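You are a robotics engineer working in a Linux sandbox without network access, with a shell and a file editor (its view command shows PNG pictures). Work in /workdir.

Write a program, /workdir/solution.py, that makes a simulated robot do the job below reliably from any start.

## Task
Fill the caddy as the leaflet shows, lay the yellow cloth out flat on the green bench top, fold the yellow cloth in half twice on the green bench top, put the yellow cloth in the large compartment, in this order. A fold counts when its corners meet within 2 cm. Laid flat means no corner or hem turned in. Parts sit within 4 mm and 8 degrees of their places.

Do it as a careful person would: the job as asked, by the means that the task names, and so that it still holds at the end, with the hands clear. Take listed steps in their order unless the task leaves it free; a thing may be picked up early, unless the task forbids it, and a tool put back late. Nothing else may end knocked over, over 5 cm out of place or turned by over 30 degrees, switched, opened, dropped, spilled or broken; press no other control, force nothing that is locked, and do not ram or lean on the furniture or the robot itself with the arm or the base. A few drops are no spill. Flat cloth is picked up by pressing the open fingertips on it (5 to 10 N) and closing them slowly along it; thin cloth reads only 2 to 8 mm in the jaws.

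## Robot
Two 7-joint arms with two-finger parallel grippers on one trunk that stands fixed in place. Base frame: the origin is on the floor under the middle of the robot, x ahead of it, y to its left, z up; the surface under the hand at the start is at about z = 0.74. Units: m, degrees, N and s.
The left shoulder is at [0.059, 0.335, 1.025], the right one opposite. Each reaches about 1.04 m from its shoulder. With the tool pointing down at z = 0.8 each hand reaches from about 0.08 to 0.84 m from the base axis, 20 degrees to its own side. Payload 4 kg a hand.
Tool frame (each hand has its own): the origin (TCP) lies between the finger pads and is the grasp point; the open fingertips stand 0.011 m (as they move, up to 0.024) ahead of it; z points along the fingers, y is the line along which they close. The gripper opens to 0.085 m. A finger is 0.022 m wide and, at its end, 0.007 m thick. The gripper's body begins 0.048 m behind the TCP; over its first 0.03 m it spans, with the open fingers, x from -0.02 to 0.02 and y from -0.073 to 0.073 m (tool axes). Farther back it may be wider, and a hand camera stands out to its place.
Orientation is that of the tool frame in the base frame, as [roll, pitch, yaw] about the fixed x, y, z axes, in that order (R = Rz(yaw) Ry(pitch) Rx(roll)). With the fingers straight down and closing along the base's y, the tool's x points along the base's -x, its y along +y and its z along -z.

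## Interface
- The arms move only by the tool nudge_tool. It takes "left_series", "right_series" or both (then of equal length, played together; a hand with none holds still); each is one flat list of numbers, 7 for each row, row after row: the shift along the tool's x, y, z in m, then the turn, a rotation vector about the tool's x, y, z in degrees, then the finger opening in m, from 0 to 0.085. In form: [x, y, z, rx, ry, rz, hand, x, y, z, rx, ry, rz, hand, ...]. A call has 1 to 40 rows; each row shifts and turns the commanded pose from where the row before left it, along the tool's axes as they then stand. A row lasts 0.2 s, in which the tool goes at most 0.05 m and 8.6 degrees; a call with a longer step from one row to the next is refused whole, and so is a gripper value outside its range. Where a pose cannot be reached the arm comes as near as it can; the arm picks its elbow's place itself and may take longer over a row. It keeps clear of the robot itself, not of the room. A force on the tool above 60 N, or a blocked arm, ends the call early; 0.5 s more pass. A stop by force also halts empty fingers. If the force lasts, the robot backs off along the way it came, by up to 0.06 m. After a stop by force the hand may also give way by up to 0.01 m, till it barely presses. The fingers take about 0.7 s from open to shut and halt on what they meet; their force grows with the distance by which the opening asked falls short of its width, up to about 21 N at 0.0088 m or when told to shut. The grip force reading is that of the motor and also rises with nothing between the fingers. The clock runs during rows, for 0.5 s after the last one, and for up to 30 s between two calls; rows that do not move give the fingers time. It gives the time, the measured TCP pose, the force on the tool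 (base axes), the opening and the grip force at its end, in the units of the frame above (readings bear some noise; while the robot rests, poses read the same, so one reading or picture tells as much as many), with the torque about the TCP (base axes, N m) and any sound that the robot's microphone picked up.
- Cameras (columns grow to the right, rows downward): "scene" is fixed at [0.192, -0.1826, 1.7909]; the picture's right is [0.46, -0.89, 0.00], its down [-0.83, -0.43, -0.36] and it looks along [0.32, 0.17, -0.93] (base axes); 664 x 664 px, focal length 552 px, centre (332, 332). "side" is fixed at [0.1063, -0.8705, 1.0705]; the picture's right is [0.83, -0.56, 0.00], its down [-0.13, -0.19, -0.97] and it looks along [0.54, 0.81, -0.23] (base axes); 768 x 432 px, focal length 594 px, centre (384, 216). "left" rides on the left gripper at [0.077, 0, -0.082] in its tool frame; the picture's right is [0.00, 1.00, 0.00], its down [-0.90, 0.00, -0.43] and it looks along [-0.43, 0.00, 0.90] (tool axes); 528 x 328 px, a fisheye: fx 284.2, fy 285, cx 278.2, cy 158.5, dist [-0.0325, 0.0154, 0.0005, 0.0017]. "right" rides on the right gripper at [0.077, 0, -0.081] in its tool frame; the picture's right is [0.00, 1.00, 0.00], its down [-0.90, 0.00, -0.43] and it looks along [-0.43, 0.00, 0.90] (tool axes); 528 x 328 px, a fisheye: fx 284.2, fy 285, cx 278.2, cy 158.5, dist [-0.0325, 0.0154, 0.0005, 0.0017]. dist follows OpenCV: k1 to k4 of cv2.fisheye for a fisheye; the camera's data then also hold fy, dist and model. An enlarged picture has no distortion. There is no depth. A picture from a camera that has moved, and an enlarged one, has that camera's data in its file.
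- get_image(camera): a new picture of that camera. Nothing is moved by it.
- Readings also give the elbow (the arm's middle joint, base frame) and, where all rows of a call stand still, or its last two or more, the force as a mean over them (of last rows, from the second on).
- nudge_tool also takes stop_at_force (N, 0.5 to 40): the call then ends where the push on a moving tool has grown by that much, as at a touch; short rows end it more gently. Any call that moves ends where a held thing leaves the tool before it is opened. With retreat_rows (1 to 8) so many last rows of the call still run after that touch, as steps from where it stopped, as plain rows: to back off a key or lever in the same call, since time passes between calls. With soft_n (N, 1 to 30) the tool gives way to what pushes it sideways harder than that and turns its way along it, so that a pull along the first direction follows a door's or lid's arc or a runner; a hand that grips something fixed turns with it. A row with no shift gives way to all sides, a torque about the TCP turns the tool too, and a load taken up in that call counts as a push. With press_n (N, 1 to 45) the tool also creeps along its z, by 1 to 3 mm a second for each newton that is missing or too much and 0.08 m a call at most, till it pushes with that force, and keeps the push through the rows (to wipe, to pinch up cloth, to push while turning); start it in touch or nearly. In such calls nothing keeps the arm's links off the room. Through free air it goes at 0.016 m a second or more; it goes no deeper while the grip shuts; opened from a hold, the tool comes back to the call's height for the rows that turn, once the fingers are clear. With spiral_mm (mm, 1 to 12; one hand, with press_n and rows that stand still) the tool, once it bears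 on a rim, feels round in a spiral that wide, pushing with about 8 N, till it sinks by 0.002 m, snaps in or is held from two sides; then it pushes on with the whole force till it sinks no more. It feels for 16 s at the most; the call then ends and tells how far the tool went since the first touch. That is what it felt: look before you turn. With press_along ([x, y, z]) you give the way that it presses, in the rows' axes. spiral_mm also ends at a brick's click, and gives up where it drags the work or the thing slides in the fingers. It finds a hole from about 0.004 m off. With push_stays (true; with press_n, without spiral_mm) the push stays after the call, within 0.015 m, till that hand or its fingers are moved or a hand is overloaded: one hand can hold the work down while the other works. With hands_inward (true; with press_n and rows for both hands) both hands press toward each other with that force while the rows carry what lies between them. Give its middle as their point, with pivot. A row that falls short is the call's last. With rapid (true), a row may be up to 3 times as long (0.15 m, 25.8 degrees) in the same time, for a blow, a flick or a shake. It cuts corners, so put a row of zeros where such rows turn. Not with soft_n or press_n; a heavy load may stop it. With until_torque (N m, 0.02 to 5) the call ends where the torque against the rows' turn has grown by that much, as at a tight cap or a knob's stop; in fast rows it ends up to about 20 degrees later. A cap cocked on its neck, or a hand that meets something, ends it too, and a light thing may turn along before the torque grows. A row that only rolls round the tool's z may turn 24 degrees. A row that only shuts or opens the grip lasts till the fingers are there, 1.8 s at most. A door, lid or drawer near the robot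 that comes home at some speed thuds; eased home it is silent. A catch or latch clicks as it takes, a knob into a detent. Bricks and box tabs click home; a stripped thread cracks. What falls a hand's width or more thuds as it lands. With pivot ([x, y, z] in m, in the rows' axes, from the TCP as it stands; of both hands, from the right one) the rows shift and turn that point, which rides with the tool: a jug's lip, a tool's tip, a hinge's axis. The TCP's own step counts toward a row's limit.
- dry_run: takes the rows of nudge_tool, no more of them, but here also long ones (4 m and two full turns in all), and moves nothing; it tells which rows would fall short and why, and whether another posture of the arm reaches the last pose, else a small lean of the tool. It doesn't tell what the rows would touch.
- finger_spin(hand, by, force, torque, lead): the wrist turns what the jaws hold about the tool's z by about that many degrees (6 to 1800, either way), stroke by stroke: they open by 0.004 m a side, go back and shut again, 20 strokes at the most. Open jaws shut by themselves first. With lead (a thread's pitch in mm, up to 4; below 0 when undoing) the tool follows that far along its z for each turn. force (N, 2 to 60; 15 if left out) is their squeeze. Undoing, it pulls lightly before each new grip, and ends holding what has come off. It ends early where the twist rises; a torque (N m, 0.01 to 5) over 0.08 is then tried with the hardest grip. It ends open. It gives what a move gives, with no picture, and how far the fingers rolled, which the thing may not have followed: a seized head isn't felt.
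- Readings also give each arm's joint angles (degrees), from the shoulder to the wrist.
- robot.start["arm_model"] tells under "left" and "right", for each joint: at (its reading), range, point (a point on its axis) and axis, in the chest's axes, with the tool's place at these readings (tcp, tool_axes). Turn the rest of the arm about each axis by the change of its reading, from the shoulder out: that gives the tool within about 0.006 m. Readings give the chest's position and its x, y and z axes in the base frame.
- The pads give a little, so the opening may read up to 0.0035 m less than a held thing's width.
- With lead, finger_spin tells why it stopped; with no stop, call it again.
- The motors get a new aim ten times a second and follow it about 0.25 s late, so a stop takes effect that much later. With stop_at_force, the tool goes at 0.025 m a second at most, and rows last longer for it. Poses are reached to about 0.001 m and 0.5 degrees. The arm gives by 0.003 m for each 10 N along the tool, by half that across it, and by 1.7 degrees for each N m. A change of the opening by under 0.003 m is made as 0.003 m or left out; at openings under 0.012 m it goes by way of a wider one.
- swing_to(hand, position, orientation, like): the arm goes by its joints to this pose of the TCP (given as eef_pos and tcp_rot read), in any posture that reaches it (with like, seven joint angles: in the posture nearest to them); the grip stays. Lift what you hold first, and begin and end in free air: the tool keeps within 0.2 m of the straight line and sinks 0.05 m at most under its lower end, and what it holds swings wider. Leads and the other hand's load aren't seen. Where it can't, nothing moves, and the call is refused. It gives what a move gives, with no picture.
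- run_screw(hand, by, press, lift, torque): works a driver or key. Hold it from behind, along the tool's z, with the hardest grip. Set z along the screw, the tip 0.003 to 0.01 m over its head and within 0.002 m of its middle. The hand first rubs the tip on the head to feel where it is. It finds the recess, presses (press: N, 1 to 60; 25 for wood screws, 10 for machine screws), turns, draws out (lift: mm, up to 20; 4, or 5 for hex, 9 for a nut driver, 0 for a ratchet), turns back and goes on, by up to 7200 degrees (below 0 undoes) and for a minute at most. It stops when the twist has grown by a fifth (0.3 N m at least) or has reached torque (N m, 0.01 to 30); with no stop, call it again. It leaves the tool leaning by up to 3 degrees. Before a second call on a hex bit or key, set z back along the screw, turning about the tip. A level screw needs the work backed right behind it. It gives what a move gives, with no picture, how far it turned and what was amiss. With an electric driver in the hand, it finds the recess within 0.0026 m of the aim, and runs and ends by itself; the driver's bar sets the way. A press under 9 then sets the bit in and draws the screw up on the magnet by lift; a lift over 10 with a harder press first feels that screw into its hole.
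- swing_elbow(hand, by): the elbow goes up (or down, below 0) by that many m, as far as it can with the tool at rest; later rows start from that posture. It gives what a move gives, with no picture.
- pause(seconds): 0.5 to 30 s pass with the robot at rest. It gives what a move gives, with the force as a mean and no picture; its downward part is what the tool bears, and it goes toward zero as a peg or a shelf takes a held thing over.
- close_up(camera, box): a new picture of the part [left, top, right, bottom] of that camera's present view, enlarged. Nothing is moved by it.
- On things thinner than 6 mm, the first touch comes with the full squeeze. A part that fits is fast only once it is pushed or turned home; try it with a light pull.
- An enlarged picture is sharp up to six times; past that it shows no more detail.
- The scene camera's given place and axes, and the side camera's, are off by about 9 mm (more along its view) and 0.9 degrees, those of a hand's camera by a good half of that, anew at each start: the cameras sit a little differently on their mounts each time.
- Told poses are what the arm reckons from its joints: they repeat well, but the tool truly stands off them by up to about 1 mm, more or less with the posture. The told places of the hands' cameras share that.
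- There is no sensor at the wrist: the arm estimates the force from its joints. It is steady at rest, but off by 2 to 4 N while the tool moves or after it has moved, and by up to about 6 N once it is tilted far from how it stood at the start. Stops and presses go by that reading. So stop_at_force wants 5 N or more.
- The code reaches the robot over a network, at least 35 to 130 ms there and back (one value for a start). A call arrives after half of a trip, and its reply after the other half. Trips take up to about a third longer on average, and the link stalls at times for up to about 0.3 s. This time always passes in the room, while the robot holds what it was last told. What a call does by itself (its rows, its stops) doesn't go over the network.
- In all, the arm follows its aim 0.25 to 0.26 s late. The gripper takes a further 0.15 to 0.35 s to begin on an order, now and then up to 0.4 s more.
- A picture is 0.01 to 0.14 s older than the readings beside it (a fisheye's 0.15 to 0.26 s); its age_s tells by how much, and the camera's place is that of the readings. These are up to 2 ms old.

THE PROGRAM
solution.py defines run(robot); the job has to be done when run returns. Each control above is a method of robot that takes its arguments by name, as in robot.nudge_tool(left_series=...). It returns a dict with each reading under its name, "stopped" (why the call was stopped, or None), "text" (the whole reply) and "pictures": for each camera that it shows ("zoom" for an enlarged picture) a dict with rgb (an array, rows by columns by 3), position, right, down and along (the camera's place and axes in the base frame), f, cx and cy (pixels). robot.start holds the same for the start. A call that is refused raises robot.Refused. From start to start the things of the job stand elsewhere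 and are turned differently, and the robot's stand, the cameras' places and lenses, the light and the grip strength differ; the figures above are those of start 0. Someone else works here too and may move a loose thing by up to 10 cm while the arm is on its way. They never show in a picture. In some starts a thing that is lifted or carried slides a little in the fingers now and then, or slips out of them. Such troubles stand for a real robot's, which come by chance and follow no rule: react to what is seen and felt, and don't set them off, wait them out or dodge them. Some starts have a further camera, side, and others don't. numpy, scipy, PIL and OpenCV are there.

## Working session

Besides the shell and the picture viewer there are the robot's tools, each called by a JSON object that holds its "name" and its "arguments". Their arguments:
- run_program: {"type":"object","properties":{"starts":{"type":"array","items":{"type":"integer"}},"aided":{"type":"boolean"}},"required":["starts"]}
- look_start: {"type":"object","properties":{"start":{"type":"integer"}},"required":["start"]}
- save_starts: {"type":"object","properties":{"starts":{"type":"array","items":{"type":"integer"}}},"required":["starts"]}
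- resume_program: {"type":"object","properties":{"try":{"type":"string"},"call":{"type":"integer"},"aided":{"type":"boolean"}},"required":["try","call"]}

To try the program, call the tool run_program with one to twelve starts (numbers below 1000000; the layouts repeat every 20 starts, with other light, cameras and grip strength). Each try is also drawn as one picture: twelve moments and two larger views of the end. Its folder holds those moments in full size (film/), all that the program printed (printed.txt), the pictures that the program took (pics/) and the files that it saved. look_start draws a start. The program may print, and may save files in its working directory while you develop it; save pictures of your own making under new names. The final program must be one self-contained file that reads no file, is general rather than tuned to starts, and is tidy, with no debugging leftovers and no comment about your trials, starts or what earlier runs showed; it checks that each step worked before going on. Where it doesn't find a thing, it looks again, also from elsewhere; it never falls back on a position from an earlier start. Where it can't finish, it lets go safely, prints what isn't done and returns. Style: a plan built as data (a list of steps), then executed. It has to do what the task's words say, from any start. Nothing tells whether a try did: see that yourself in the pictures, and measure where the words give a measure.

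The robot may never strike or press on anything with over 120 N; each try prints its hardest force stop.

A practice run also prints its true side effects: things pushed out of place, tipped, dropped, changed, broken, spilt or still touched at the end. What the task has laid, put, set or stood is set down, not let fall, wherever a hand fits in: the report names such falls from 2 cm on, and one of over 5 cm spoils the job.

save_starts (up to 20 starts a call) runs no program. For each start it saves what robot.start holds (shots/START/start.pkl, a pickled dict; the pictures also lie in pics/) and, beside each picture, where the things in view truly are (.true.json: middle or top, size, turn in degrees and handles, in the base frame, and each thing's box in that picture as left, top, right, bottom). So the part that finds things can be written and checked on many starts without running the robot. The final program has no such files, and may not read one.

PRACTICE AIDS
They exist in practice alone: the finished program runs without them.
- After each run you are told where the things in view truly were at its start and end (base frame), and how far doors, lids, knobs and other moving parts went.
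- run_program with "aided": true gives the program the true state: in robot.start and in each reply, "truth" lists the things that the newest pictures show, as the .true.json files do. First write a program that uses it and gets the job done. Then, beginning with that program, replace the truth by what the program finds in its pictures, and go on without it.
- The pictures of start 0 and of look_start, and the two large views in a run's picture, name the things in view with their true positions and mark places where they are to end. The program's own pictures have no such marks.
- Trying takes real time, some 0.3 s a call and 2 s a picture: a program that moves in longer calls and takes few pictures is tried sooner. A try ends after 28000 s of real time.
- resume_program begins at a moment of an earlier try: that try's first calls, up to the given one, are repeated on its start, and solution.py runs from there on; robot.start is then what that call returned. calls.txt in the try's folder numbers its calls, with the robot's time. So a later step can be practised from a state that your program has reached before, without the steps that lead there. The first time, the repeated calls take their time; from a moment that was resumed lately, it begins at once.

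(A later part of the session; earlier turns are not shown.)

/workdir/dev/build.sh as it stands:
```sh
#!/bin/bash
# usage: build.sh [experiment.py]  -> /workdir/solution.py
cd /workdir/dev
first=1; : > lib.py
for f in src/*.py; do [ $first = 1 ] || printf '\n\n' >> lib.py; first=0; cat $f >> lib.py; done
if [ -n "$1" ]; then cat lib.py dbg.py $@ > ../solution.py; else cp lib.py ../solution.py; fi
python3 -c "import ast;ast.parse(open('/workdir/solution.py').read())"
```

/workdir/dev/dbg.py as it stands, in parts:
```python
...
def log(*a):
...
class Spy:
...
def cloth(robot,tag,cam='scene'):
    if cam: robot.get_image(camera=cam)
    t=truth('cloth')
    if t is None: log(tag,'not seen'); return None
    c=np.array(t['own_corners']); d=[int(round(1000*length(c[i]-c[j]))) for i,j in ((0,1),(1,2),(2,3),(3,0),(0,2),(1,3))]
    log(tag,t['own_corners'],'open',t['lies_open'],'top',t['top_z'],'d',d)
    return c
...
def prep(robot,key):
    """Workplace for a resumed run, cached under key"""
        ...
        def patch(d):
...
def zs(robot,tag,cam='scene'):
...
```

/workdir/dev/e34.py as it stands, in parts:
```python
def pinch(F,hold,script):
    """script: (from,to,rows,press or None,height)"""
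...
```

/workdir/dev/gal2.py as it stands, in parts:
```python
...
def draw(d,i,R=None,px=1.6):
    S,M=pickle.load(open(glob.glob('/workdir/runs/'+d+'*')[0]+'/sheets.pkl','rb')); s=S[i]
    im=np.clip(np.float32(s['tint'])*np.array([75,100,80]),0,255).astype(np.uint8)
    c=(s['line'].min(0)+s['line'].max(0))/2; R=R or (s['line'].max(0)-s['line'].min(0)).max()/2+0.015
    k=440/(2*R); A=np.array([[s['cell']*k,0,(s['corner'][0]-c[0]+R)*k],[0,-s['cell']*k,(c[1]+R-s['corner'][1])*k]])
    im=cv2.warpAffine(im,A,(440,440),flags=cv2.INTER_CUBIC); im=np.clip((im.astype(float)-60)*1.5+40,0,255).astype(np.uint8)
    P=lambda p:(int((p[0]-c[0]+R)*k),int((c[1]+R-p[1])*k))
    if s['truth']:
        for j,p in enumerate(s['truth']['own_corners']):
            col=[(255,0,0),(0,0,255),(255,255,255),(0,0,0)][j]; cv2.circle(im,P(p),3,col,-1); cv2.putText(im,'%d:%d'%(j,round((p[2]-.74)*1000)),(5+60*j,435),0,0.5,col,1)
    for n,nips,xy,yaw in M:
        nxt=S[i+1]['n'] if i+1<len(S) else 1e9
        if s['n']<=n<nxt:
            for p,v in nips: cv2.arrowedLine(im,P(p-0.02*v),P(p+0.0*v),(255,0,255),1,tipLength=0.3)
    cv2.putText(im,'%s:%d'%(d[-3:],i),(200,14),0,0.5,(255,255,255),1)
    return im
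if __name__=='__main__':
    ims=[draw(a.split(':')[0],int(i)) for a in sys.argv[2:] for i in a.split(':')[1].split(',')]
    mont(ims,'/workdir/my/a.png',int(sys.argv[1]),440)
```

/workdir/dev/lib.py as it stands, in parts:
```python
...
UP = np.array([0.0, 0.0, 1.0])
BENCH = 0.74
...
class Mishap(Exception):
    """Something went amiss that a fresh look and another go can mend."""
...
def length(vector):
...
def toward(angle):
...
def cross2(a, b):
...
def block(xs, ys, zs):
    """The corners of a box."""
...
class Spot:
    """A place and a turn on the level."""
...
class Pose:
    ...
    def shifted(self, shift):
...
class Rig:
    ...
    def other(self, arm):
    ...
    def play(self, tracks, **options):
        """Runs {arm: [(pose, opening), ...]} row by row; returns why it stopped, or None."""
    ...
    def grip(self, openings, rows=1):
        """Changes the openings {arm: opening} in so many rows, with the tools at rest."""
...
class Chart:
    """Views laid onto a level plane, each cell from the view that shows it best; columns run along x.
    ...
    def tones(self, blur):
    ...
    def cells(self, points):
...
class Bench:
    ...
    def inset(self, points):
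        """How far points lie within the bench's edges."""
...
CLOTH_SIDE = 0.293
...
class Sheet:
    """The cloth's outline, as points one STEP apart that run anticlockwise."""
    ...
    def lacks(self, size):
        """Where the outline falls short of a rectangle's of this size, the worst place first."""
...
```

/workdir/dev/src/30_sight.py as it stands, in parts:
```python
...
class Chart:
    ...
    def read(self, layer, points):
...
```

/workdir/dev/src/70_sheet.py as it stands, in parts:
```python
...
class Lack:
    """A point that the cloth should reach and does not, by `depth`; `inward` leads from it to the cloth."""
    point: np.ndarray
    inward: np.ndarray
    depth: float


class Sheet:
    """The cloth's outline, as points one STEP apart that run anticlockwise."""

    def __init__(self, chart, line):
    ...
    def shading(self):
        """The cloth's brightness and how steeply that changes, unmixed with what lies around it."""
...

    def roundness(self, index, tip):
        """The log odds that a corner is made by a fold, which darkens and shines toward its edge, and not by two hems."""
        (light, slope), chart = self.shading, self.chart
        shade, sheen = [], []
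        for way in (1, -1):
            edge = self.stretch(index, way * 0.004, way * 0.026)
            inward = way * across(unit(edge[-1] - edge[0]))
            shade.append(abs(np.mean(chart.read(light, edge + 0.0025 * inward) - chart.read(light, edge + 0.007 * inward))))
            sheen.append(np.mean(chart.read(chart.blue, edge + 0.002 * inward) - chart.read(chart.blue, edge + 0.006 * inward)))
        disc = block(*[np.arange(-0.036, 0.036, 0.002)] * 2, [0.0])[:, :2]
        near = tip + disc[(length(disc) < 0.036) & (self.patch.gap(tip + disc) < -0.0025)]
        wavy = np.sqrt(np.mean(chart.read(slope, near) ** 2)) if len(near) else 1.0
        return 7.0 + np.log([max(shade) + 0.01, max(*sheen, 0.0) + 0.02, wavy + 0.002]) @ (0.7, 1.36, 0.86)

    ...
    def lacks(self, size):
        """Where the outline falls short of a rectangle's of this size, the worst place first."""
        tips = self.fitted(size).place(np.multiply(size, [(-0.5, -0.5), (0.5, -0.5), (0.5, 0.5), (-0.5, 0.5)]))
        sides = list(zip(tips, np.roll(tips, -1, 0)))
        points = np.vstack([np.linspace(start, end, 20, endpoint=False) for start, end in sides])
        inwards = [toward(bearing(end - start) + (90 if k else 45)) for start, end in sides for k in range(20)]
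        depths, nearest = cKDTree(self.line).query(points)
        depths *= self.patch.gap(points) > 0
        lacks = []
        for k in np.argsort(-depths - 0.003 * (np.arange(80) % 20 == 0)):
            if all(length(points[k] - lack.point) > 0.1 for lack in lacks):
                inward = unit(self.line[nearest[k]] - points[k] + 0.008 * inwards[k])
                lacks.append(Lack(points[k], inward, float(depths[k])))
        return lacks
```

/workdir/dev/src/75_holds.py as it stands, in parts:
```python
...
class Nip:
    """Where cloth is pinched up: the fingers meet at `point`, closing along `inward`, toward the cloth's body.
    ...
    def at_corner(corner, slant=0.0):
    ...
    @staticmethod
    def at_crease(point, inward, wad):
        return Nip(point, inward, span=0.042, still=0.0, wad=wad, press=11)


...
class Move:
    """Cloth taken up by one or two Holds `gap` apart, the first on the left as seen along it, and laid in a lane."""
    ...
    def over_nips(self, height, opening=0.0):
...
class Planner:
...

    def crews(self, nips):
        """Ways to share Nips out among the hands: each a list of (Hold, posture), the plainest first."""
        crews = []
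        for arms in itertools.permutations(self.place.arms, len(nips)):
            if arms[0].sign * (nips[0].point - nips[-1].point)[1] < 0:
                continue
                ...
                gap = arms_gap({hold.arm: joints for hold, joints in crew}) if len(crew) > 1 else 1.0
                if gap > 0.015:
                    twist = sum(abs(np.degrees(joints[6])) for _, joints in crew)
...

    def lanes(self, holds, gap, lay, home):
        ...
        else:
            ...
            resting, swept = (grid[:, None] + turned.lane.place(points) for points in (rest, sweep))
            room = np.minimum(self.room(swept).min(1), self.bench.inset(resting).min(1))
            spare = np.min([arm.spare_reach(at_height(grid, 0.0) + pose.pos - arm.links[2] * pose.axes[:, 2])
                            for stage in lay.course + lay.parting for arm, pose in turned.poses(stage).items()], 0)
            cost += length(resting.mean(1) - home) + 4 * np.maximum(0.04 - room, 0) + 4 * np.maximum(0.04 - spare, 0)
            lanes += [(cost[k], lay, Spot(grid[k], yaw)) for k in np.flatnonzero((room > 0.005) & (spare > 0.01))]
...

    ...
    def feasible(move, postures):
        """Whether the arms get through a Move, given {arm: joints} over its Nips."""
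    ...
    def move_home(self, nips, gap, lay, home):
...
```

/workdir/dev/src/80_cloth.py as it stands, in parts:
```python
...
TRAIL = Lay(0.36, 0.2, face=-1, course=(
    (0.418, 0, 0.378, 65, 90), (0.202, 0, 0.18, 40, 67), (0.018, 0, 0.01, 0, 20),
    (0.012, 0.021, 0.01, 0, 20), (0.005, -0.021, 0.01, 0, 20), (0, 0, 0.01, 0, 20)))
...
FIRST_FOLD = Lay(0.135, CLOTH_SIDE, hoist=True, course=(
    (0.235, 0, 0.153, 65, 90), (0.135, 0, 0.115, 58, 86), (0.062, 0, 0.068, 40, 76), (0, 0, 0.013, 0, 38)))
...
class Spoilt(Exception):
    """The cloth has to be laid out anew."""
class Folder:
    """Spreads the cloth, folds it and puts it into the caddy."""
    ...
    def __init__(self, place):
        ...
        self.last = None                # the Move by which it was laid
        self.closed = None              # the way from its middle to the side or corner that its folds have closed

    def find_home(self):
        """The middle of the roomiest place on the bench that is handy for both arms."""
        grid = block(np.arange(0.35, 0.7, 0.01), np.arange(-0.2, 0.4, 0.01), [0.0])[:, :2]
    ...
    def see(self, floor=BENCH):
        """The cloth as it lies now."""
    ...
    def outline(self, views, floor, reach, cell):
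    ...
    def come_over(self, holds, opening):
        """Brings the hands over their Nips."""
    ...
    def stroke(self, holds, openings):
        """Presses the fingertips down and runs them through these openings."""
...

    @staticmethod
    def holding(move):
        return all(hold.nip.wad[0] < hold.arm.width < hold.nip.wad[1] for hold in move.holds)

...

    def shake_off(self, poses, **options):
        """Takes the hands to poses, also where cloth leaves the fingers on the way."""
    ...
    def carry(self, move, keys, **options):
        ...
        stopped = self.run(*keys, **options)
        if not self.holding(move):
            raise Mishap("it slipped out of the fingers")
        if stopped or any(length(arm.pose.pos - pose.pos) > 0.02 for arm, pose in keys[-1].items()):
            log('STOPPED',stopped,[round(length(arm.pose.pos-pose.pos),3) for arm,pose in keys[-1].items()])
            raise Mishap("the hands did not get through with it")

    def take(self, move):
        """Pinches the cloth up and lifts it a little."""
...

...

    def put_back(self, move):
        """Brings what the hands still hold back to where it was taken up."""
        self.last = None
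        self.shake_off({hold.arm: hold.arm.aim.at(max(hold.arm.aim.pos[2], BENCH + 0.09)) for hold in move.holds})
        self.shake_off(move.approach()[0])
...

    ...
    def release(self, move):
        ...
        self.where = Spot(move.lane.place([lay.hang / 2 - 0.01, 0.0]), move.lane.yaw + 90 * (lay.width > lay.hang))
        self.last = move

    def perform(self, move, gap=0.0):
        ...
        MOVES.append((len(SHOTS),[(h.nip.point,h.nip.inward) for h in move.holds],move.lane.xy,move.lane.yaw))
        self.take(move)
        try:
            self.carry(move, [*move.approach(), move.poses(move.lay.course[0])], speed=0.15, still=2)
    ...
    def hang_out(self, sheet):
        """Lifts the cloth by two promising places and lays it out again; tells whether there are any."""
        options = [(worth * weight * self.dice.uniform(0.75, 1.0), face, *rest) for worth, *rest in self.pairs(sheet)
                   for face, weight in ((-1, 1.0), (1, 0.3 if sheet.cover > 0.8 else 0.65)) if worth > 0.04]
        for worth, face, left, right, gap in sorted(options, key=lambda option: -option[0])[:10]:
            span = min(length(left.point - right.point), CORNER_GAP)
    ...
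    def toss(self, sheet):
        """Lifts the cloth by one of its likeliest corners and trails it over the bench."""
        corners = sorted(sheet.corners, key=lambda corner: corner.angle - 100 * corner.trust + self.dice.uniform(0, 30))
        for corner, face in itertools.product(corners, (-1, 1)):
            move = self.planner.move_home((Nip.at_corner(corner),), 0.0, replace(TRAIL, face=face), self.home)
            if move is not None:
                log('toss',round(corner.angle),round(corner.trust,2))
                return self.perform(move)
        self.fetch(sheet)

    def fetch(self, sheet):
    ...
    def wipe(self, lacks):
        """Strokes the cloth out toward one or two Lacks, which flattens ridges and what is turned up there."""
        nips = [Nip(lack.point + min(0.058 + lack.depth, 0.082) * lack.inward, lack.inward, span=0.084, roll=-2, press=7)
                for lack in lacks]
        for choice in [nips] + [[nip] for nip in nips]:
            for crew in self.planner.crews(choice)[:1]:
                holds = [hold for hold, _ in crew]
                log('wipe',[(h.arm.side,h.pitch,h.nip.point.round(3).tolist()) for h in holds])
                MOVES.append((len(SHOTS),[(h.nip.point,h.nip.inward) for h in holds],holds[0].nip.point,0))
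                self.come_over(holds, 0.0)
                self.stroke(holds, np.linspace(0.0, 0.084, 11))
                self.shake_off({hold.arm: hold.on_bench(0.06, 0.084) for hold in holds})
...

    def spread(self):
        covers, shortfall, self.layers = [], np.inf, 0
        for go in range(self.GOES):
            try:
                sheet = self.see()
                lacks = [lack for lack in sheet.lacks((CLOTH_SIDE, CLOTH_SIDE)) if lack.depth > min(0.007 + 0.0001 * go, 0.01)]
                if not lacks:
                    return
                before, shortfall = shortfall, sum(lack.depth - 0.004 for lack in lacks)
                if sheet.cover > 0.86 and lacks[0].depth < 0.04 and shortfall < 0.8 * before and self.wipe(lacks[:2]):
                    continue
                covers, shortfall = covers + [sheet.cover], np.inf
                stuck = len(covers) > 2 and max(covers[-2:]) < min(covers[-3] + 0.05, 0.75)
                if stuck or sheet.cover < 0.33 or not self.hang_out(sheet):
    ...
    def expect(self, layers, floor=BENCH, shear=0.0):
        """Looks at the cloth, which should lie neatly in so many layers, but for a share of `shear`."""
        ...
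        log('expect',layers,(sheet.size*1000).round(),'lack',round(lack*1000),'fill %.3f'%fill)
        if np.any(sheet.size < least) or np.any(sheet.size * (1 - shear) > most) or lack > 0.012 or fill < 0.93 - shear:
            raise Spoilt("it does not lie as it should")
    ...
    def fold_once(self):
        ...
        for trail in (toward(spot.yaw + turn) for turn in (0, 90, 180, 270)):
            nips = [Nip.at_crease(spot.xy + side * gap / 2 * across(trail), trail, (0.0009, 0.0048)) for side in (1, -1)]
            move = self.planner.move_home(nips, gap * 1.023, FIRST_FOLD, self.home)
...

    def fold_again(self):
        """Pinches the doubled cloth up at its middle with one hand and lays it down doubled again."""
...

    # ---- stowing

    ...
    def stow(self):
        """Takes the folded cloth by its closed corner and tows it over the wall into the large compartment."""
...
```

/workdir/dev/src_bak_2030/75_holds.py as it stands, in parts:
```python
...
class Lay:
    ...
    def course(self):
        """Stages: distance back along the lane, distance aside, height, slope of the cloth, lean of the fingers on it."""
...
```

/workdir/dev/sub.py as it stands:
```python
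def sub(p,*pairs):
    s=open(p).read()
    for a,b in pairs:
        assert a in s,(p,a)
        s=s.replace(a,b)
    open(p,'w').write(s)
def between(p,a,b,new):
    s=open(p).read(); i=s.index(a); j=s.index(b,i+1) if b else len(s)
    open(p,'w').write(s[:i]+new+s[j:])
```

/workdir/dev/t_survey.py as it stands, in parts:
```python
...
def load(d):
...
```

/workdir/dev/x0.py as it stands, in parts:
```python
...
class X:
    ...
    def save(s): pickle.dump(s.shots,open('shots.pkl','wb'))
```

```bash
cd /workdir/dev; cat gal2.py | head -30; cat > t_rough.py <<'E'
import pickle,glob,numpy as np,lib
from lib import *
from mont import mont
lib.log=lambda *a:None
def sheet_of(s):
    c=Chart.__new__(Chart); c.cell,c.corner=s['cell'],s['corner']; c.tint=np.float32(s['tint']); c.seen=s['seen']
    r,k=c.seen.shape; c.points=c.corner+c.cell*np.dstack(np.meshgrid(np.arange(k),np.arange(r))); c.red,c.blue,c.light=c.tones(0.7)
    return Sheet(c,s['line'])
if __name__=='__main__':
  rows=[]
  for d in sorted(glob.glob('/workdir/runs/120*')):
    S,M=pickle.load(open(d+'/sheets.pkl','rb'))
    for i,s in enumerate(S):
        if not s['truth'] or s['truth']['lies_open']<0.78: continue
        sh=sheet_of(s); c=np.array(s['truth']['own_corners'])
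        for l in sh.lacks((CLOTH_SIDE,)*2):
            if not 0.009<l.depth<0.045: continue
            p=l.point+l.depth*l.inward
            zone=(length(sh.chart.points-p)<0.04)&(sh.patch.gaps+1<-0.002)
            light,slope=sh.shading
            k=np.argmin(length(c[:,:2]-p)); u=np.int32(sh.chart.cells(p))
            im=np.uint8(np.clip(sh.chart.tint[max(u[1]-55,0):u[1]+55,max(u[0]-55,0):u[0]+55]*(62,92,68),0,255)); im=cv2.resize(im,(130,130))
            for q in c:
                v=(sh.chart.cells(q)-u+55)*130/110; cv2.circle(im,(int(v[0]),int(v[1])),2,(255,0,0),-1)
            r=np.percentile(slope[zone],97)
            cv2.putText(im,'%.0f d%d z%d'%(r*1000,l.depth*1000,(c[k,2]-BENCH)*1000),(0,12),0,0.42,(255,255,255))
            rows.append((r,im))
  rows.sort(key=lambda r:r[0]); print(len(rows))
  ims=[r[1] for r in rows]; ims+=[ims[0]*0]*(-len(ims)%15)
  from PIL import Image; Image.fromarray(np.vstack([np.hstack(ims[i:i+15]) for i in range(0,len(ims),15)])).save('/workdir/my/a.png')
E
python3 t_rough.py
```

```text
"""gal2.py run:idx,idx ... : charts with true corners"""
import sys,pickle,glob,numpy as np,cv2
from mont import mont
def draw(d,i,R=None,px=1.6):
    S,M=pickle.load(open(glob.glob('/workdir/runs/'+d+'*')[0]+'/sheets.pkl','rb')); s=S[i]
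    im=np.clip(np.float32(s['tint'])*np.array([75,100,80]),0,255).astype(np.uint8)
    c=(s['line'].min(0)+s['line'].max(0))/2; R=R or (s['line'].max(0)-s['line'].min(0)).max()/2+0.015
    k=440/(2*R); A=np.array([[s['cell']*k,0,(s['corner'][0]-c[0]+R)*k],[0,-s['cell']*k,(c[1]+R-s['corner'][1])*k]])
    im=cv2.warpAffine(im,A,(440,440),flags=cv2.INTER_CUBIC); im=np.clip((im.astype(float)-60)*1.5+40,0,255).astype(np.uint8)
    P=lambda p:(int((p[0]-c[0]+R)*k),int((c[1]+R-p[1])*k))
    if s['truth']:
        for j,p in enumerate(s['truth']['own_corners']):
            col=[(255,0,0),(0,0,255),(255,255,255),(0,0,0)][j]; cv2.circle(im,P(p),3,col,-1); cv2.putText(im,'%d:%d'%(j,round((p[2]-.74)*1000)),(5+60*j,435),0,0.5,col,1)
    for n,nips,xy,yaw in M:
        nxt=S[i+1]['n'] if i+1<len(S) else 1e9
        if s['n']<=n<nxt:
            for p,v in nips: cv2.arrowedLine(im,P(p-0.02*v),P(p+0.0*v),(255,0,255),1,tipLength=0.3)
    cv2.putText(im,'%s:%d'%(d[-3:],i),(200,14),0,0.5,(255,255,255),1)
    return im
if __name__=='__main__':
    ims=[draw(a.split(':')[0],int(i)) for a in sys.argv[2:] for i in a.split(':')[1].split(',')]
    mont(ims,'/workdir/my/a.png',int(sys.argv[1]),440)
213
```

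View /workdir/my/a.png

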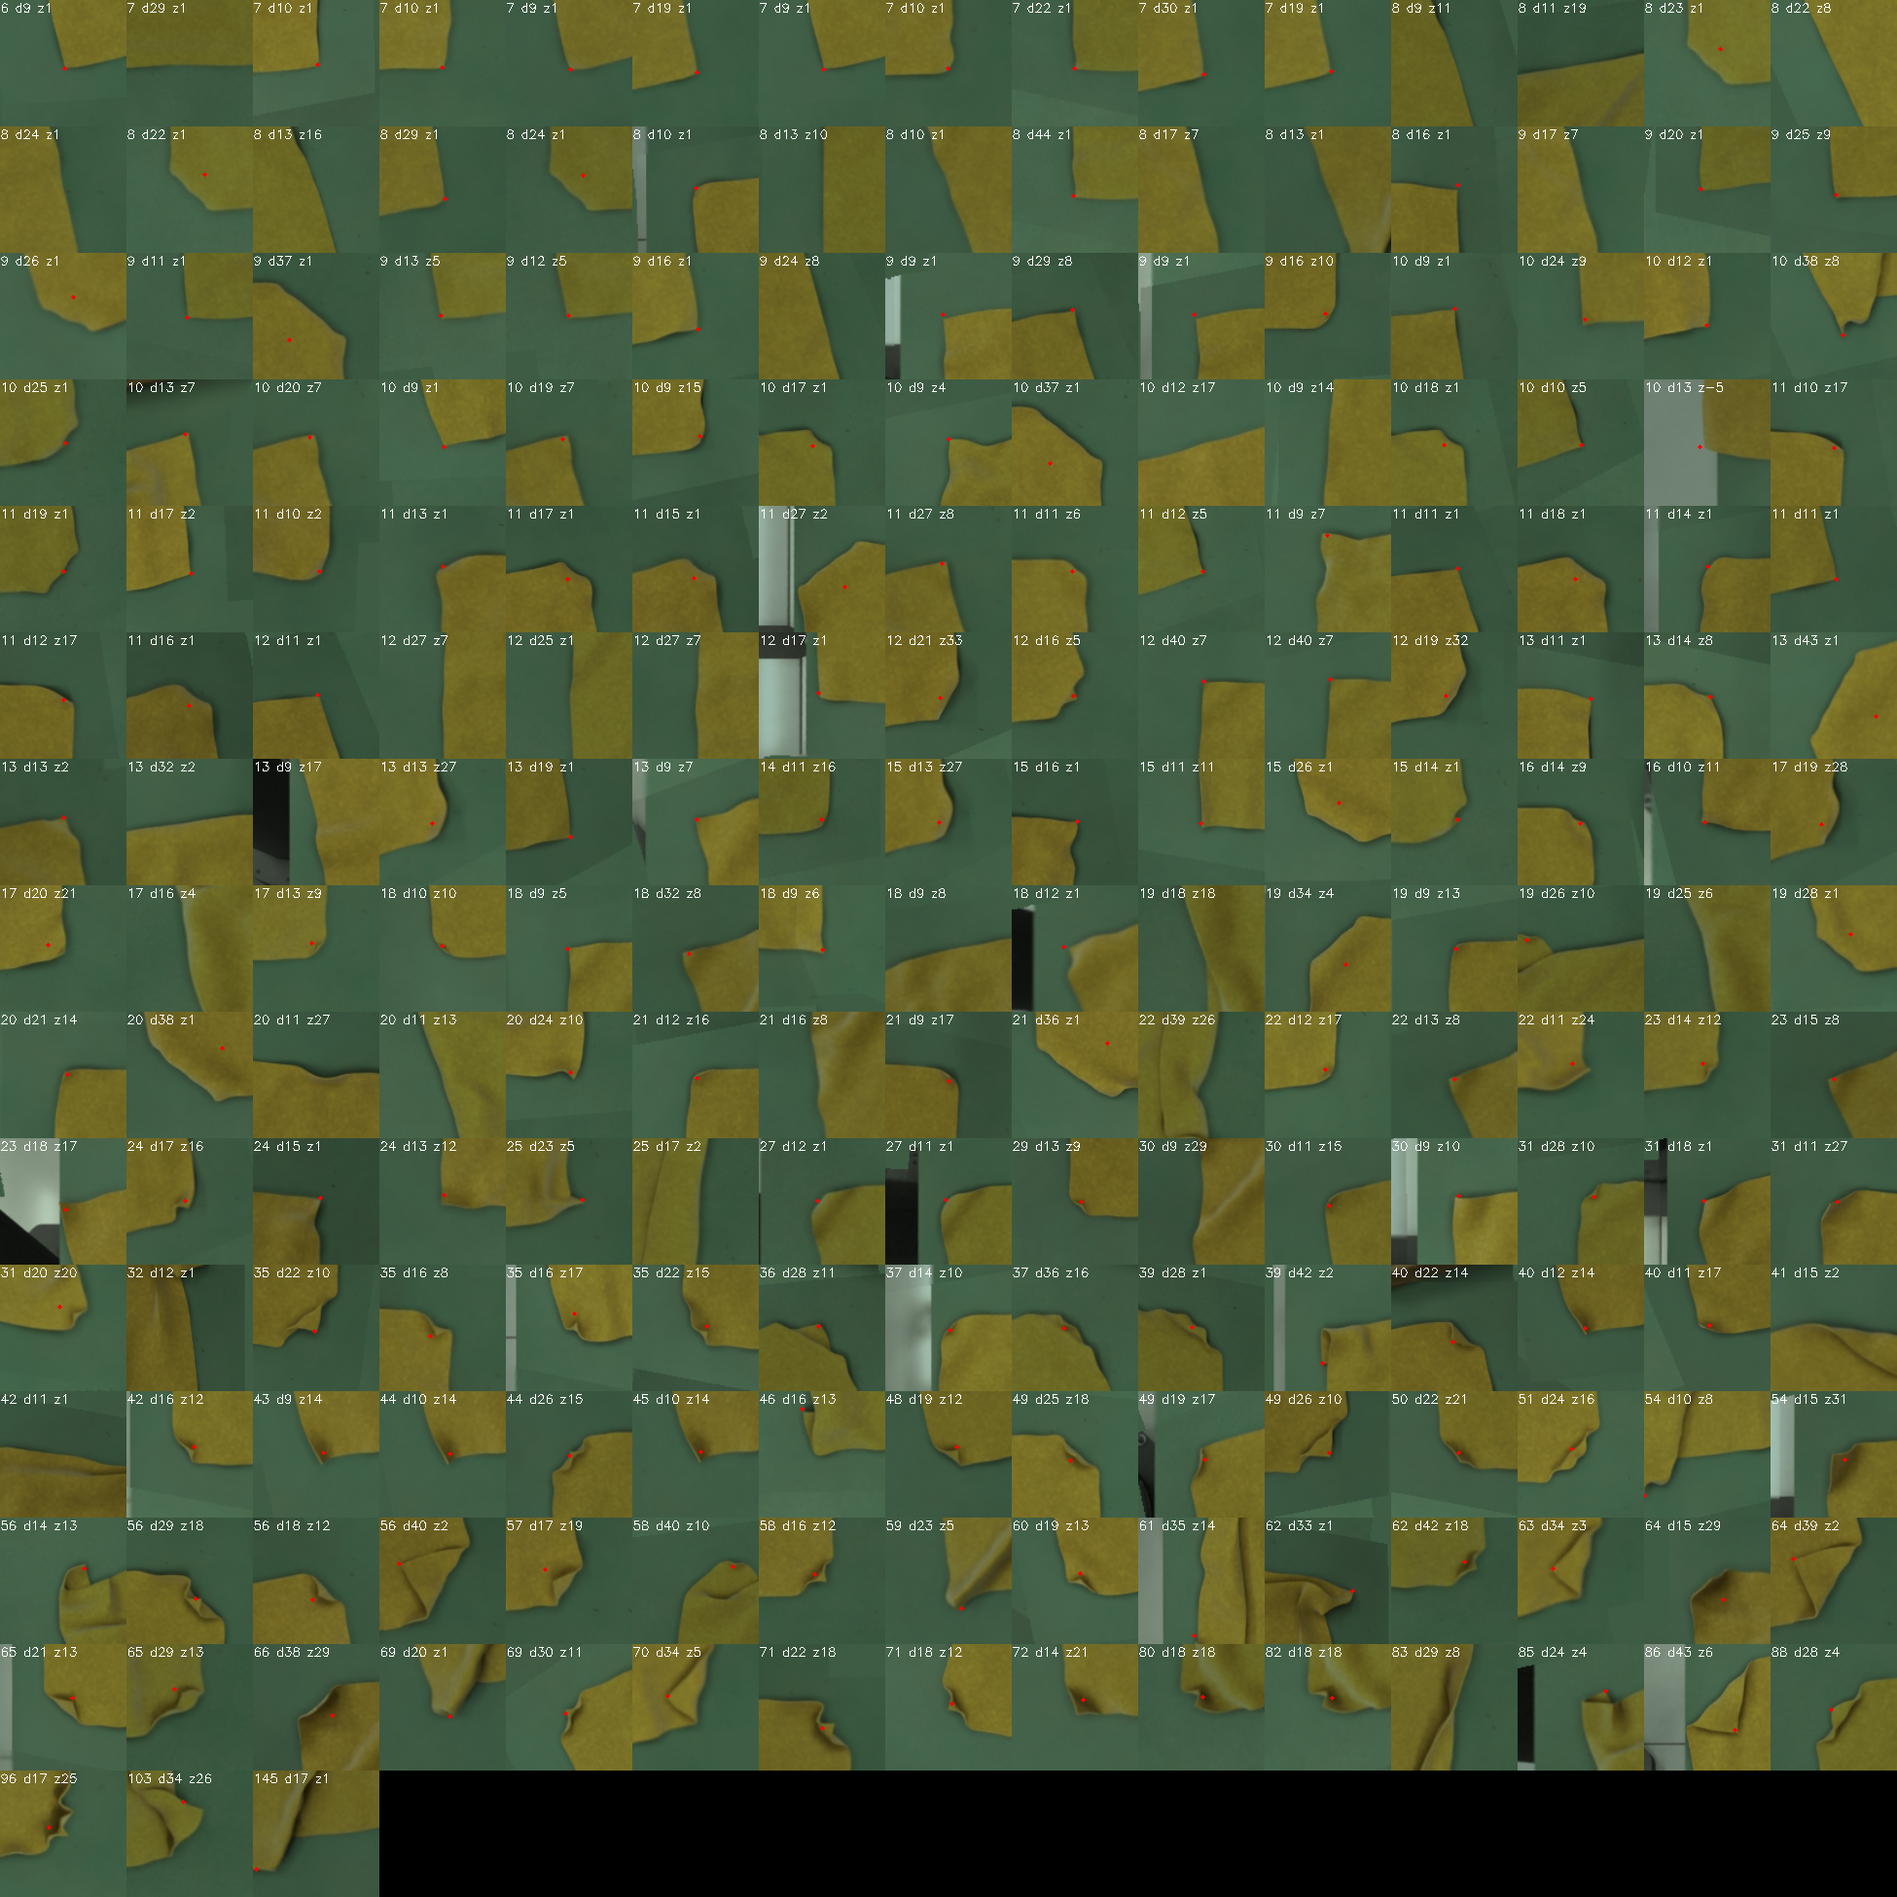

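```bash
cd /workdir/dev; cp -r src src_bak_2315; python3 - <<'E'
from sub import *
sub('src/70_sheet.py',
('''`inward` leads from it to the cloth."""
    point: np.ndarray
    inward: np.ndarray
    depth: float
''','''`inward` leads from it to the cloth.

    It is `ruffled` where shadows tell that what is turned in lies on top.
    """
    point: np.ndarray
    inward: np.ndarray
    depth: float
    ruffled: bool
'''),
("""                lacks.append(Lack(points[k], inward, float(depths[k])))
        return lacks""","""                near = self.near(self.line[nearest[k]], 0.04, 0.002)
                ruffled = len(near) > 0 and np.percentile(self.chart.read(self.shading[1], near), 97) > 0.016
                lacks.append(Lack(points[k], inward, float(depths[k]), ruffled))
        return lacks"""),
("""        disc = block(*[np.arange(-0.036, 0.036, 0.002)] * 2, [0.0])[:, :2]
        near = tip + disc[(length(disc) < 0.036) & (self.patch.gap(tip + disc) < -0.0025)]
""","""        near = self.near(tip, 0.036, 0.0025)
"""),
("""    def roundness(self""","""    def near(self, point, radius, inset):
        \"\"\"Points round a point that lie this far within the outline.\"\"\"
        disc = block(*[np.arange(-radius, radius, 0.002)] * 2, [0.0])[:, :2]
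        return point + disc[(length(disc) < radius) & (self.patch.gap(point + disc) < -inset)]

    def roundness(self"""))
sub('src/75_holds.py',
("""    def at_crease(point, inward, wad):
        return Nip(point, inward, span=0.042, still=0.0, wad=wad, press=11)""",
"""    def at_crease(point, inward, least, press):
        return Nip(point, inward, span=0.042, still=0.0, wad=(least, 0.009), press=press)"""),
("""            room = np.minimum(self.room(swept).min(1), self.bench.inset(resting).min(1))
""","""            room = np.minimum(self.room(swept).min(1), self.bench.inset(resting).min(1))
            if len(holds) == 1:
                room = np.minimum(room, self.bench.inset(grid + turned.lane.place(lay.course[0][:2])) - 0.09)
"""))
sub('src/80_cloth.py',
("""        self.closed = None              # the way from its middle to the side or corner that its folds have closed
""","""        self.closed = None              # the way from its middle to the side or corner that its folds have closed
        self.misses = []                # where the fingers got no hold since it was laid
        self.wiped = []                 # the Lacks that were wiped since then
"""),
("""        if not self.holding(move):
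            self.let_go(move)
            raise""","""        if not self.holding(move):
            self.misses += [hold.nip.point for hold in move.holds if hold.arm.width < hold.nip.wad[0]]
            self.let_go(move)
            raise"""),
('''        """Brings what the hands still hold back to where it was taken up."""
        self.last = None
''','''        """Sets what the hands still hold down in the middle of the bench."""
        shift = self.home - np.mean([hold.nip.point for hold in move.holds], 0)
        move = replace(move, holds=[replace(hold, nip=replace(hold.nip, point=hold.nip.point + shift, floor=0.0))
                                    for hold in move.holds])
        self.where = replace(self.where, xy=self.home)
        self.last, self.misses, self.wiped = None, [], []
'''),
("""        self.last = move
""","""        self.last, self.misses, self.wiped = move, [], []
"""),
("""    @staticmethod
    def pairs(sheet):
""","""    def missed(self, nip):
        \"\"\"How often the fingers have got no hold about there.\"\"\"
        return sum(length(nip.point - point) < 0.025 for point in self.misses)

    @staticmethod
    def pairs(sheet):
"""),
("""        options = [(worth * weight * self.dice.uniform(0.75, 1.0), face, *rest) for worth, *rest in self.pairs(sheet)
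                   for face, weight in ((-1, 1.0), (1, 0.3 if sheet.cover > 0.8 else 0.65)) if worth > 0.04]
""","""        pairs = [(worth * 0.3 ** (self.missed(left) + self.missed(right)), left, right, gap)
                 for worth, left, right, gap in self.pairs(sheet)]
        options = [(worth * weight * self.dice.uniform(0.75, 1.0), face, *rest) for worth, *rest in pairs
                   for face, weight in ((-1, 1.0), (1, 0.3 if sheet.cover > 0.8 else 0.65)) if worth > 0.04]
"""),
("""        corners = sorted(sheet.corners, key=lambda corner: corner.angle - 100 * corner.trust + self.dice.uniform(0, 30))
        for corner, face in itertools.product(corners, (-1, 1)):
            move = self.planner.move_home((Nip.at_corner(corner),), 0.0, replace(TRAIL, face=face), self.home)
""","""        corners = sorted(sheet.corners, key=lambda corner: corner.angle - 100 * corner.trust + self.dice.uniform(0, 30)
                         + 40 * self.missed(Nip.at_corner(corner)))
        for corner, face in itertools.product(corners if len(self.misses) < 4 else [], (-1, 1)):
            nip = Nip.at_corner(corner)
            if self.missed(nip):
                nip = replace(nip, point=nip.point + 0.008 * nip.inward, span=0.06, roll=5)
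            move = self.planner.move_home((nip,), 0.0, replace(TRAIL, face=face), self.home)
"""),
("""        nips = [Nip(lack.point + min(0.058 + lack.depth, 0.082) * lack.inward, lack.inward, span=0.084, roll=-2, press=7)
                for lack in lacks]
        for choice in [nips] + [[nip] for nip in nips]:
            for crew in self.planner.crews(choice)[:1]:
                holds = [hold for hold, _ in crew]
""","""        for choice in [*itertools.combinations(lacks, 2), *itertools.combinations(lacks, 1)]:
            nips = [Nip(lack.point + min(0.058 + lack.depth, 0.082) * lack.inward, lack.inward, span=0.084, roll=-2, press=7)
                    for lack in choice]
            for crew in self.planner.crews(nips, 0.05)[:1]:
                holds = [hold for hold, _ in crew]
"""),
("""                self.come_over(holds, 0.0)
""","""                self.wiped += choice
                self.come_over(holds, 0.0)
"""),
("""    def spread(self):
        covers, shortfall, self.layers = [], np.inf, 0
""","""    def worth_wiping(self, lack):
        \"\"\"Whether what lacks lies on top, and has given way to every stroke so far.\"\"\"
        before = [other.depth for other in self.wiped if length(other.point - lack.point) < 0.05]
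        return lack.ruffled and lack.depth < min([0.055, *before]) - 0.004

    def spread(self):
        covers, self.layers, self.wiped = [], 0, []
"""),
("""                lacks = [lack for lack in sheet.lacks((CLOTH_SIDE, CLOTH_SIDE)) if lack.depth > min(0.007 + 0.0001 * go, 0.01)]
""","""                allowed = min(0.007 + 0.0002 * go, 0.012)
                lacks = [lack for lack in sheet.lacks((CLOTH_SIDE, CLOTH_SIDE)) if lack.depth > allowed]
                log('  lacks',[(int(l.depth*1000),'R'*int(l.ruffled)) for l in lacks[:5]])
"""),
("""                before, shortfall = shortfall, sum(lack.depth - 0.004 for lack in lacks)
                if sheet.cover > 0.86 and lacks[0].depth < 0.04 and shortfall < 0.8 * before and self.wipe(lacks[:2]):
                    continue
                covers, shortfall = covers + [sheet.cover], np.inf
""","""                if sheet.cover > 0.8 and len(self.wiped) < 6 and self.wipe(list(filter(self.worth_wiping, lacks))[:3]):
                    continue
                covers.append(sheet.cover)
"""),
("trail, (0.0009, 0.0048))","trail, 0.0009, 11)"),
("lack > 0.012 or","lack > 0.0125 or"),
)
sub('src/75_holds.py',
("def crews(self, nips):","def crews(self, nips, clearance=0.015):"),("if gap > 0.015:","if gap > clearance:"))
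between('src/80_cloth.py',"    def fold_again(self):","    # ---- stowing",'''    def crease(self, hold):
        """Pinches a ridge up and lets it down again."""
        move = Move((hold,), 0.0, FIRST_FOLD, self.where)
        self.come_over([hold], hold.nip.span)
        self.pinch(move, 0.04)
        self.let_go(move, 0.006, 0.05)

    def fold_again(self):
        """Pinches the doubled cloth up at its middle with one hand and lays it down doubled again.

        A pinch there would get the upper layer only, so a ridge is first raised at the fold, where the layers are one.
        """
        sheet = self.expect(2)
        spot, spine = sheet.spot, toward(sheet.spot.yaw + 90)
        spine *= np.sign(spine @ self.closed) * (sheet.size[1] / 2 - 0.012)
        for trail in sorted((toward(spot.yaw + turn) for turn in (0, 180)), key=lambda way: -way[1]):
            move = self.planner.move((Nip.at_crease(spot.xy, trail, 0.003, 7),), 0.0, self.combing_lanes)
            if move is not None:
                log('fold 2')
                self.crease(replace(move.holds[0], nip=Nip.at_crease(spot.xy + spine, trail, 0.003, 9)))
                self.rig.move({arm: [pose] for arm, pose in move.over_nips(0.05, 0.042).items()}, openings={move.holds[0].arm: 0.042})
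                self.pinch(move, 0.05)
                self.lay(move)
                self.closed = toward(move.lane.yaw + np.copysign(135, cross2(trail, self.closed)))
                self.expect(4)
                return
        raise Spoilt("the hand cannot reach its middle")

''')
between('src/80_cloth.py',"    def take(self, move):","    def put_back(",'''    def pinch(self, move, height):
        """Pinches the cloth up under the hands and lifts it a little."""
        span = move.holds[0].nip.span
        self.stroke(move.holds, np.linspace(span, 0.0, int(span / 0.0065) + 2))
        w=[h.arm.width for h in move.holds]
        self.rig.play({hold.arm: [(hold.arm.aim.shifted(0.001 * min(row, 6) * UP), 0.0) for row in range(1, 9)]
                       for hold in move.holds})
        v=[h.arm.width for h in move.holds]
        if self.holding(move):
            self.run(move.over_nips(height), speed=0.1)
        log('  lifted',w,v,[h.arm.width for h in move.holds])
        if not self.holding(move):
            self.misses += [hold.nip.point for hold in move.holds if hold.arm.width < hold.nip.wad[0]]
            self.let_go(move)
            raise Mishap("the fingers did not get hold of it")

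    def let_go(self, move, low=0.012, high=0.1):
        """Lets go of the cloth where it was taken up."""
        self.shake_off(move.over_nips(low), speed=0.1)
        self.rig.grip({hold.arm: 0.03 for hold in move.holds}, 3)
        self.shake_off(move.over_nips(high))

''')
sub('src/80_cloth.py',("""        self.take(move)
        try:""","""        self.come_over(move.holds, move.holds[0].nip.span)
        if not self.planner.feasible(move, {hold.arm: hold.arm.joints for hold in move.holds}):
            raise Mishap("the arms stand awkwardly")
        self.pinch(move, 0.05)
        self.lay(move, gap)

    def lay(self, move, gap=0.0):
        try:"""))
E
cat > e35.py <<'E'
@exp
def run(robot):
    place=prep(robot,'46'); rig=place.rig; F=Folder(place)
    F.where=Spot(np.array([0.44,0.017]),90.0); F.layers=2; F.closed=np.array([1.0,0])
    F.see()
    r=robot.dry_run(left_series=[0,0,0.1,0,0,0,0.05, 0,-0.3,0,0,0,0,0.05, 0,-0.5,0,0,0,0,0.05],right_series=[0,0,0,0,0,0,0.05,0,0.3,0,0,0,0,0.05,0,0.3,0,0,0,0,0.05]); log(r)
    r=robot.dry_run(left_series=[0,0,0.02,0,0,0,0.05]); log(r)
    F.fold_again(); zs(robot,'F2',None); F.stow(); zs(robot,'ST',None)
E
./build.sh e35.py
```

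```text
(no output)
```

{"name": "resume_program", "arguments": {"try": "117_start46", "call": 231, "aided": true}}

```text
start 46: the program ran to its end; ended at 603 s after 45 calls; force stops 0; side effects: none; picture: runs/123_start46/film.png
truly, at the start (base frame, m): wooden caddy middle [0.641, -0.393, 0.755], turned -4.0 degrees; divider middle [0.452, 0.17, 0.758], turned -109.0 degrees; cream shoe brush middle [0.583, 0.347, 0.759], turned -99.0 degrees; black shoe brush middle [0.701, -0.064, 0.759], turned -90.0 degrees; round dauber middle [0.623, 0.014, 0.758], turned 81.0 degrees; red wax tin middle [0.419, 0.379, 0.752], turned 139.0 degrees; yellow cloth middle [0.674, 0.166, 0.763], its own corners [[0.662, 0.178, 0.741], [0.679, 0.072, 0.742], [0.612, 0.201, 0.741], [0.651, 0.269, 0.742]], 19% lying open; green bench top top [0.68, -0.1, 0.74], turned -90.0 degrees; large compartment top [0.646, -0.334, 0.746], turned -4.0 degrees
truly, at the end (base frame, m): wooden caddy middle [0.642, -0.396, 0.755], turned -4.0 degrees; divider middle [0.639, -0.448, 0.764], turned 176.0 degrees; cream shoe brush middle [0.607, -0.482, 0.765], turned 176.0 degrees; black shoe brush middle [0.603, -0.535, 0.765], turned 176.0 degrees; round dauber middle [0.703, -0.489, 0.764], turned 50.0 degrees; red wax tin middle [0.7, -0.542, 0.758], turned 33.0 degrees; yellow cloth middle [0.623, -0.349, 0.749], its own corners [[0.542, -0.295, 0.758], [0.545, -0.289, 0.755], [0.545, -0.289, 0.749], [0.546, -0.29, 0.747]], 26% lying open; green bench top top [0.68, -0.1, 0.74], turned -90.0 degrees; large compartment top [0.646, -0.337, 0.746], turned -4.0 degrees; shoe care set leaflet middle [0.885, -0.139, 0.873], turned -89.0 degrees
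```

```bash
cd /workdir; cat runs/123*/log.txt | cut -c1-1200
```

```text
[496] SEE 0 cover 0.52 size [301. 150.] lacks [144, 144, 144, 42]  | open 0.5 top 0.751 d 3 292 10 295 294 293
[496] {'stopped': None, 'text': 'right hand would fall short: row 2, 3 (row 2: joint 4 at its end (1 is at the shoulder); short by 0.01 m and 0.0 degrees; no clear posture reaches the last pose from here)', 'right hand would fall short': 'row 2, 3 (row 2: joint 4 at its end (1 is at the shoulder); short by 0.01 m and 0.0 degrees; no clear posture reaches the last pose from here)', 'truth': [{'name': 'wooden caddy', 'centre': [0.642, -0.396, 0.755], 'size': [0.228, 0.344, 0.03], 'yaw': -4.0, 'tilt': 0, 'foot_top_z': [0.74, 0.77]}, {'name': 'divider', 'centre': [0.639, -0.448, 0.764], 'size': [0.214, 0.008, 0.036], 'yaw': 176.0, 'tilt': 0, 'foot_top_z': [0.746, 0.782]}, {'name': 'cream shoe brush', 'centre': [0.607, -0.482, 0.765], 'size': [0.12, 0.035, 0.038], 'yaw': 176.0, 'tilt': 0, 'foot_top_z': [0.746, 0.784]}, {'name': 'black shoe brush', 'centre': [0.603, -0.535, 0.765], 'size': [0.12, 0.035, 0.038], 'yaw': 176.0, 'tilt': 0, 'foot_top_z': [0.746, 0.784]}, {'name': 'round dauber', 'centre': [0.703, -0.489, 0.764], 'size': [0.036, 0.036, 0.036], 'yaw': 50.0, 'tilt': 0, 'foot_top_z': [0.746, 0.782]}, {'name': 'red wax tin', 'centre': [0.7, -0.542, 0.758], 'size': [0.036, 0.036, 0
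[496] {'stopped': None, 'text': 'every row is in reach', 'every row is in reach': '', 'truth': [{'name': 'wooden caddy', 'centre': [0.642, -0.396, 0.755], 'size': [0.228, 0.344, 0.03], 'yaw': -4.0, 'tilt': 0, 'foot_top_z': [0.74, 0.77]}, {'name': 'divider', 'centre': [0.639, -0.448, 0.764], 'size': [0.214, 0.008, 0.036], 'yaw': 176.0, 'tilt': 0, 'foot_top_z': [0.746, 0.782]}, {'name': 'cream shoe brush', 'centre': [0.607, -0.482, 0.765], 'size': [0.12, 0.035, 0.038], 'yaw': 176.0, 'tilt': 0, 'foot_top_z': [0.746, 0.784]}, {'name': 'black shoe brush', 'centre': [0.603, -0.535, 0.765], 'size': [0.12, 0.035, 0.038], 'yaw': 176.0, 'tilt': 0, 'foot_top_z': [0.746, 0.784]}, {'name': 'round dauber', 'centre': [0.703, -0.489, 0.764], 'size': [0.036, 0.036, 0.036], 'yaw': 50.0, 'tilt': 0, 'foot_top_z': [0.746, 0.782]}, {'name': 'red wax tin', 'centre': [0.7, -0.542, 0.758], 'size': [0.036, 0.036, 0.024], 'yaw': 33.0, 'tilt': 0, 'foot_top_z': [0.746, 0.77]}, {'name': 'yellow cloth', 'centre': [0.437, 0.016, 0.742], 'corners': [[0.366, 0.164, 0.747], [0.368, -0.13, 0.741], [0.515, -0.133, 0.741], [0.513, 0.165, 0.741]], 'top_z': 0.751, 'own_corners': [[0.366, 0.164, 0.747], [0.366, 0.162, 0.7
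[496] expect 2 [301. 150.] lack 0 fill 0.981
[496] fold 2
[501]   astray 0
[514]   lifted [0.0051] [0.0047] [0.0047]
[527]   lifted [0.0043] [0.0043] [0.0043]
[542]   laid [0.0043] [-1.  2.  0.]
[557] SEE 1 cover 0.26 size [155. 154.] lacks [207, 153, 151, 143]  | open 0.27 top 0.753 d 8 5 5 13 8 9
[557] expect 4 [155. 154.] lack 2 fill 0.956
[557] F2 z [7, 8, 3, 1] d 8 5 5 13 8 9 open 0.27 top 0.753 call 28
[557] expect 4 [155. 154.] lack 2 fill 0.956
[568] caddy ([0.9, -1.3], -0.16)
[568] move [('right', 1, 0, [0.545, 0.132])] 0.0 [ 0.6977 -0.3968] 491 face 1
[573]   astray 0
[582]   lifted [0.0051] [0.0051] [0.0051]
[594]   laid [0.0047] [1. 2. 2.]
[603] SEE 2 cover 0.27 size [160. 159.] lacks [200, 146, 146, 141]  | open 0.26 top 0.761 d 7 6 2 13 11 8
[603] expect 4 [160. 159.] lack 0 fill 0.906
[603] Traceback (most recent call last):
  File "solution.py", line 2643, in run
    try: f(robot)
         ~^^^^^^^
  File "solution.py", line 2666, in run
    F.fold_again(); zs(robot,'F2',None); F.stow(); zs(robot,'ST',None)
                                         ~~~~~~^^
  File "solution.py", line 2471, in stow
    raise Spoilt("it does not lie within the compartment")
<run_path>.Spoilt: it does not lie within the compartment
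```

```bash
cd /workdir/dev; ./lastn.sh 1 . 4 480 > /dev/null
```

```text
(no output)
```

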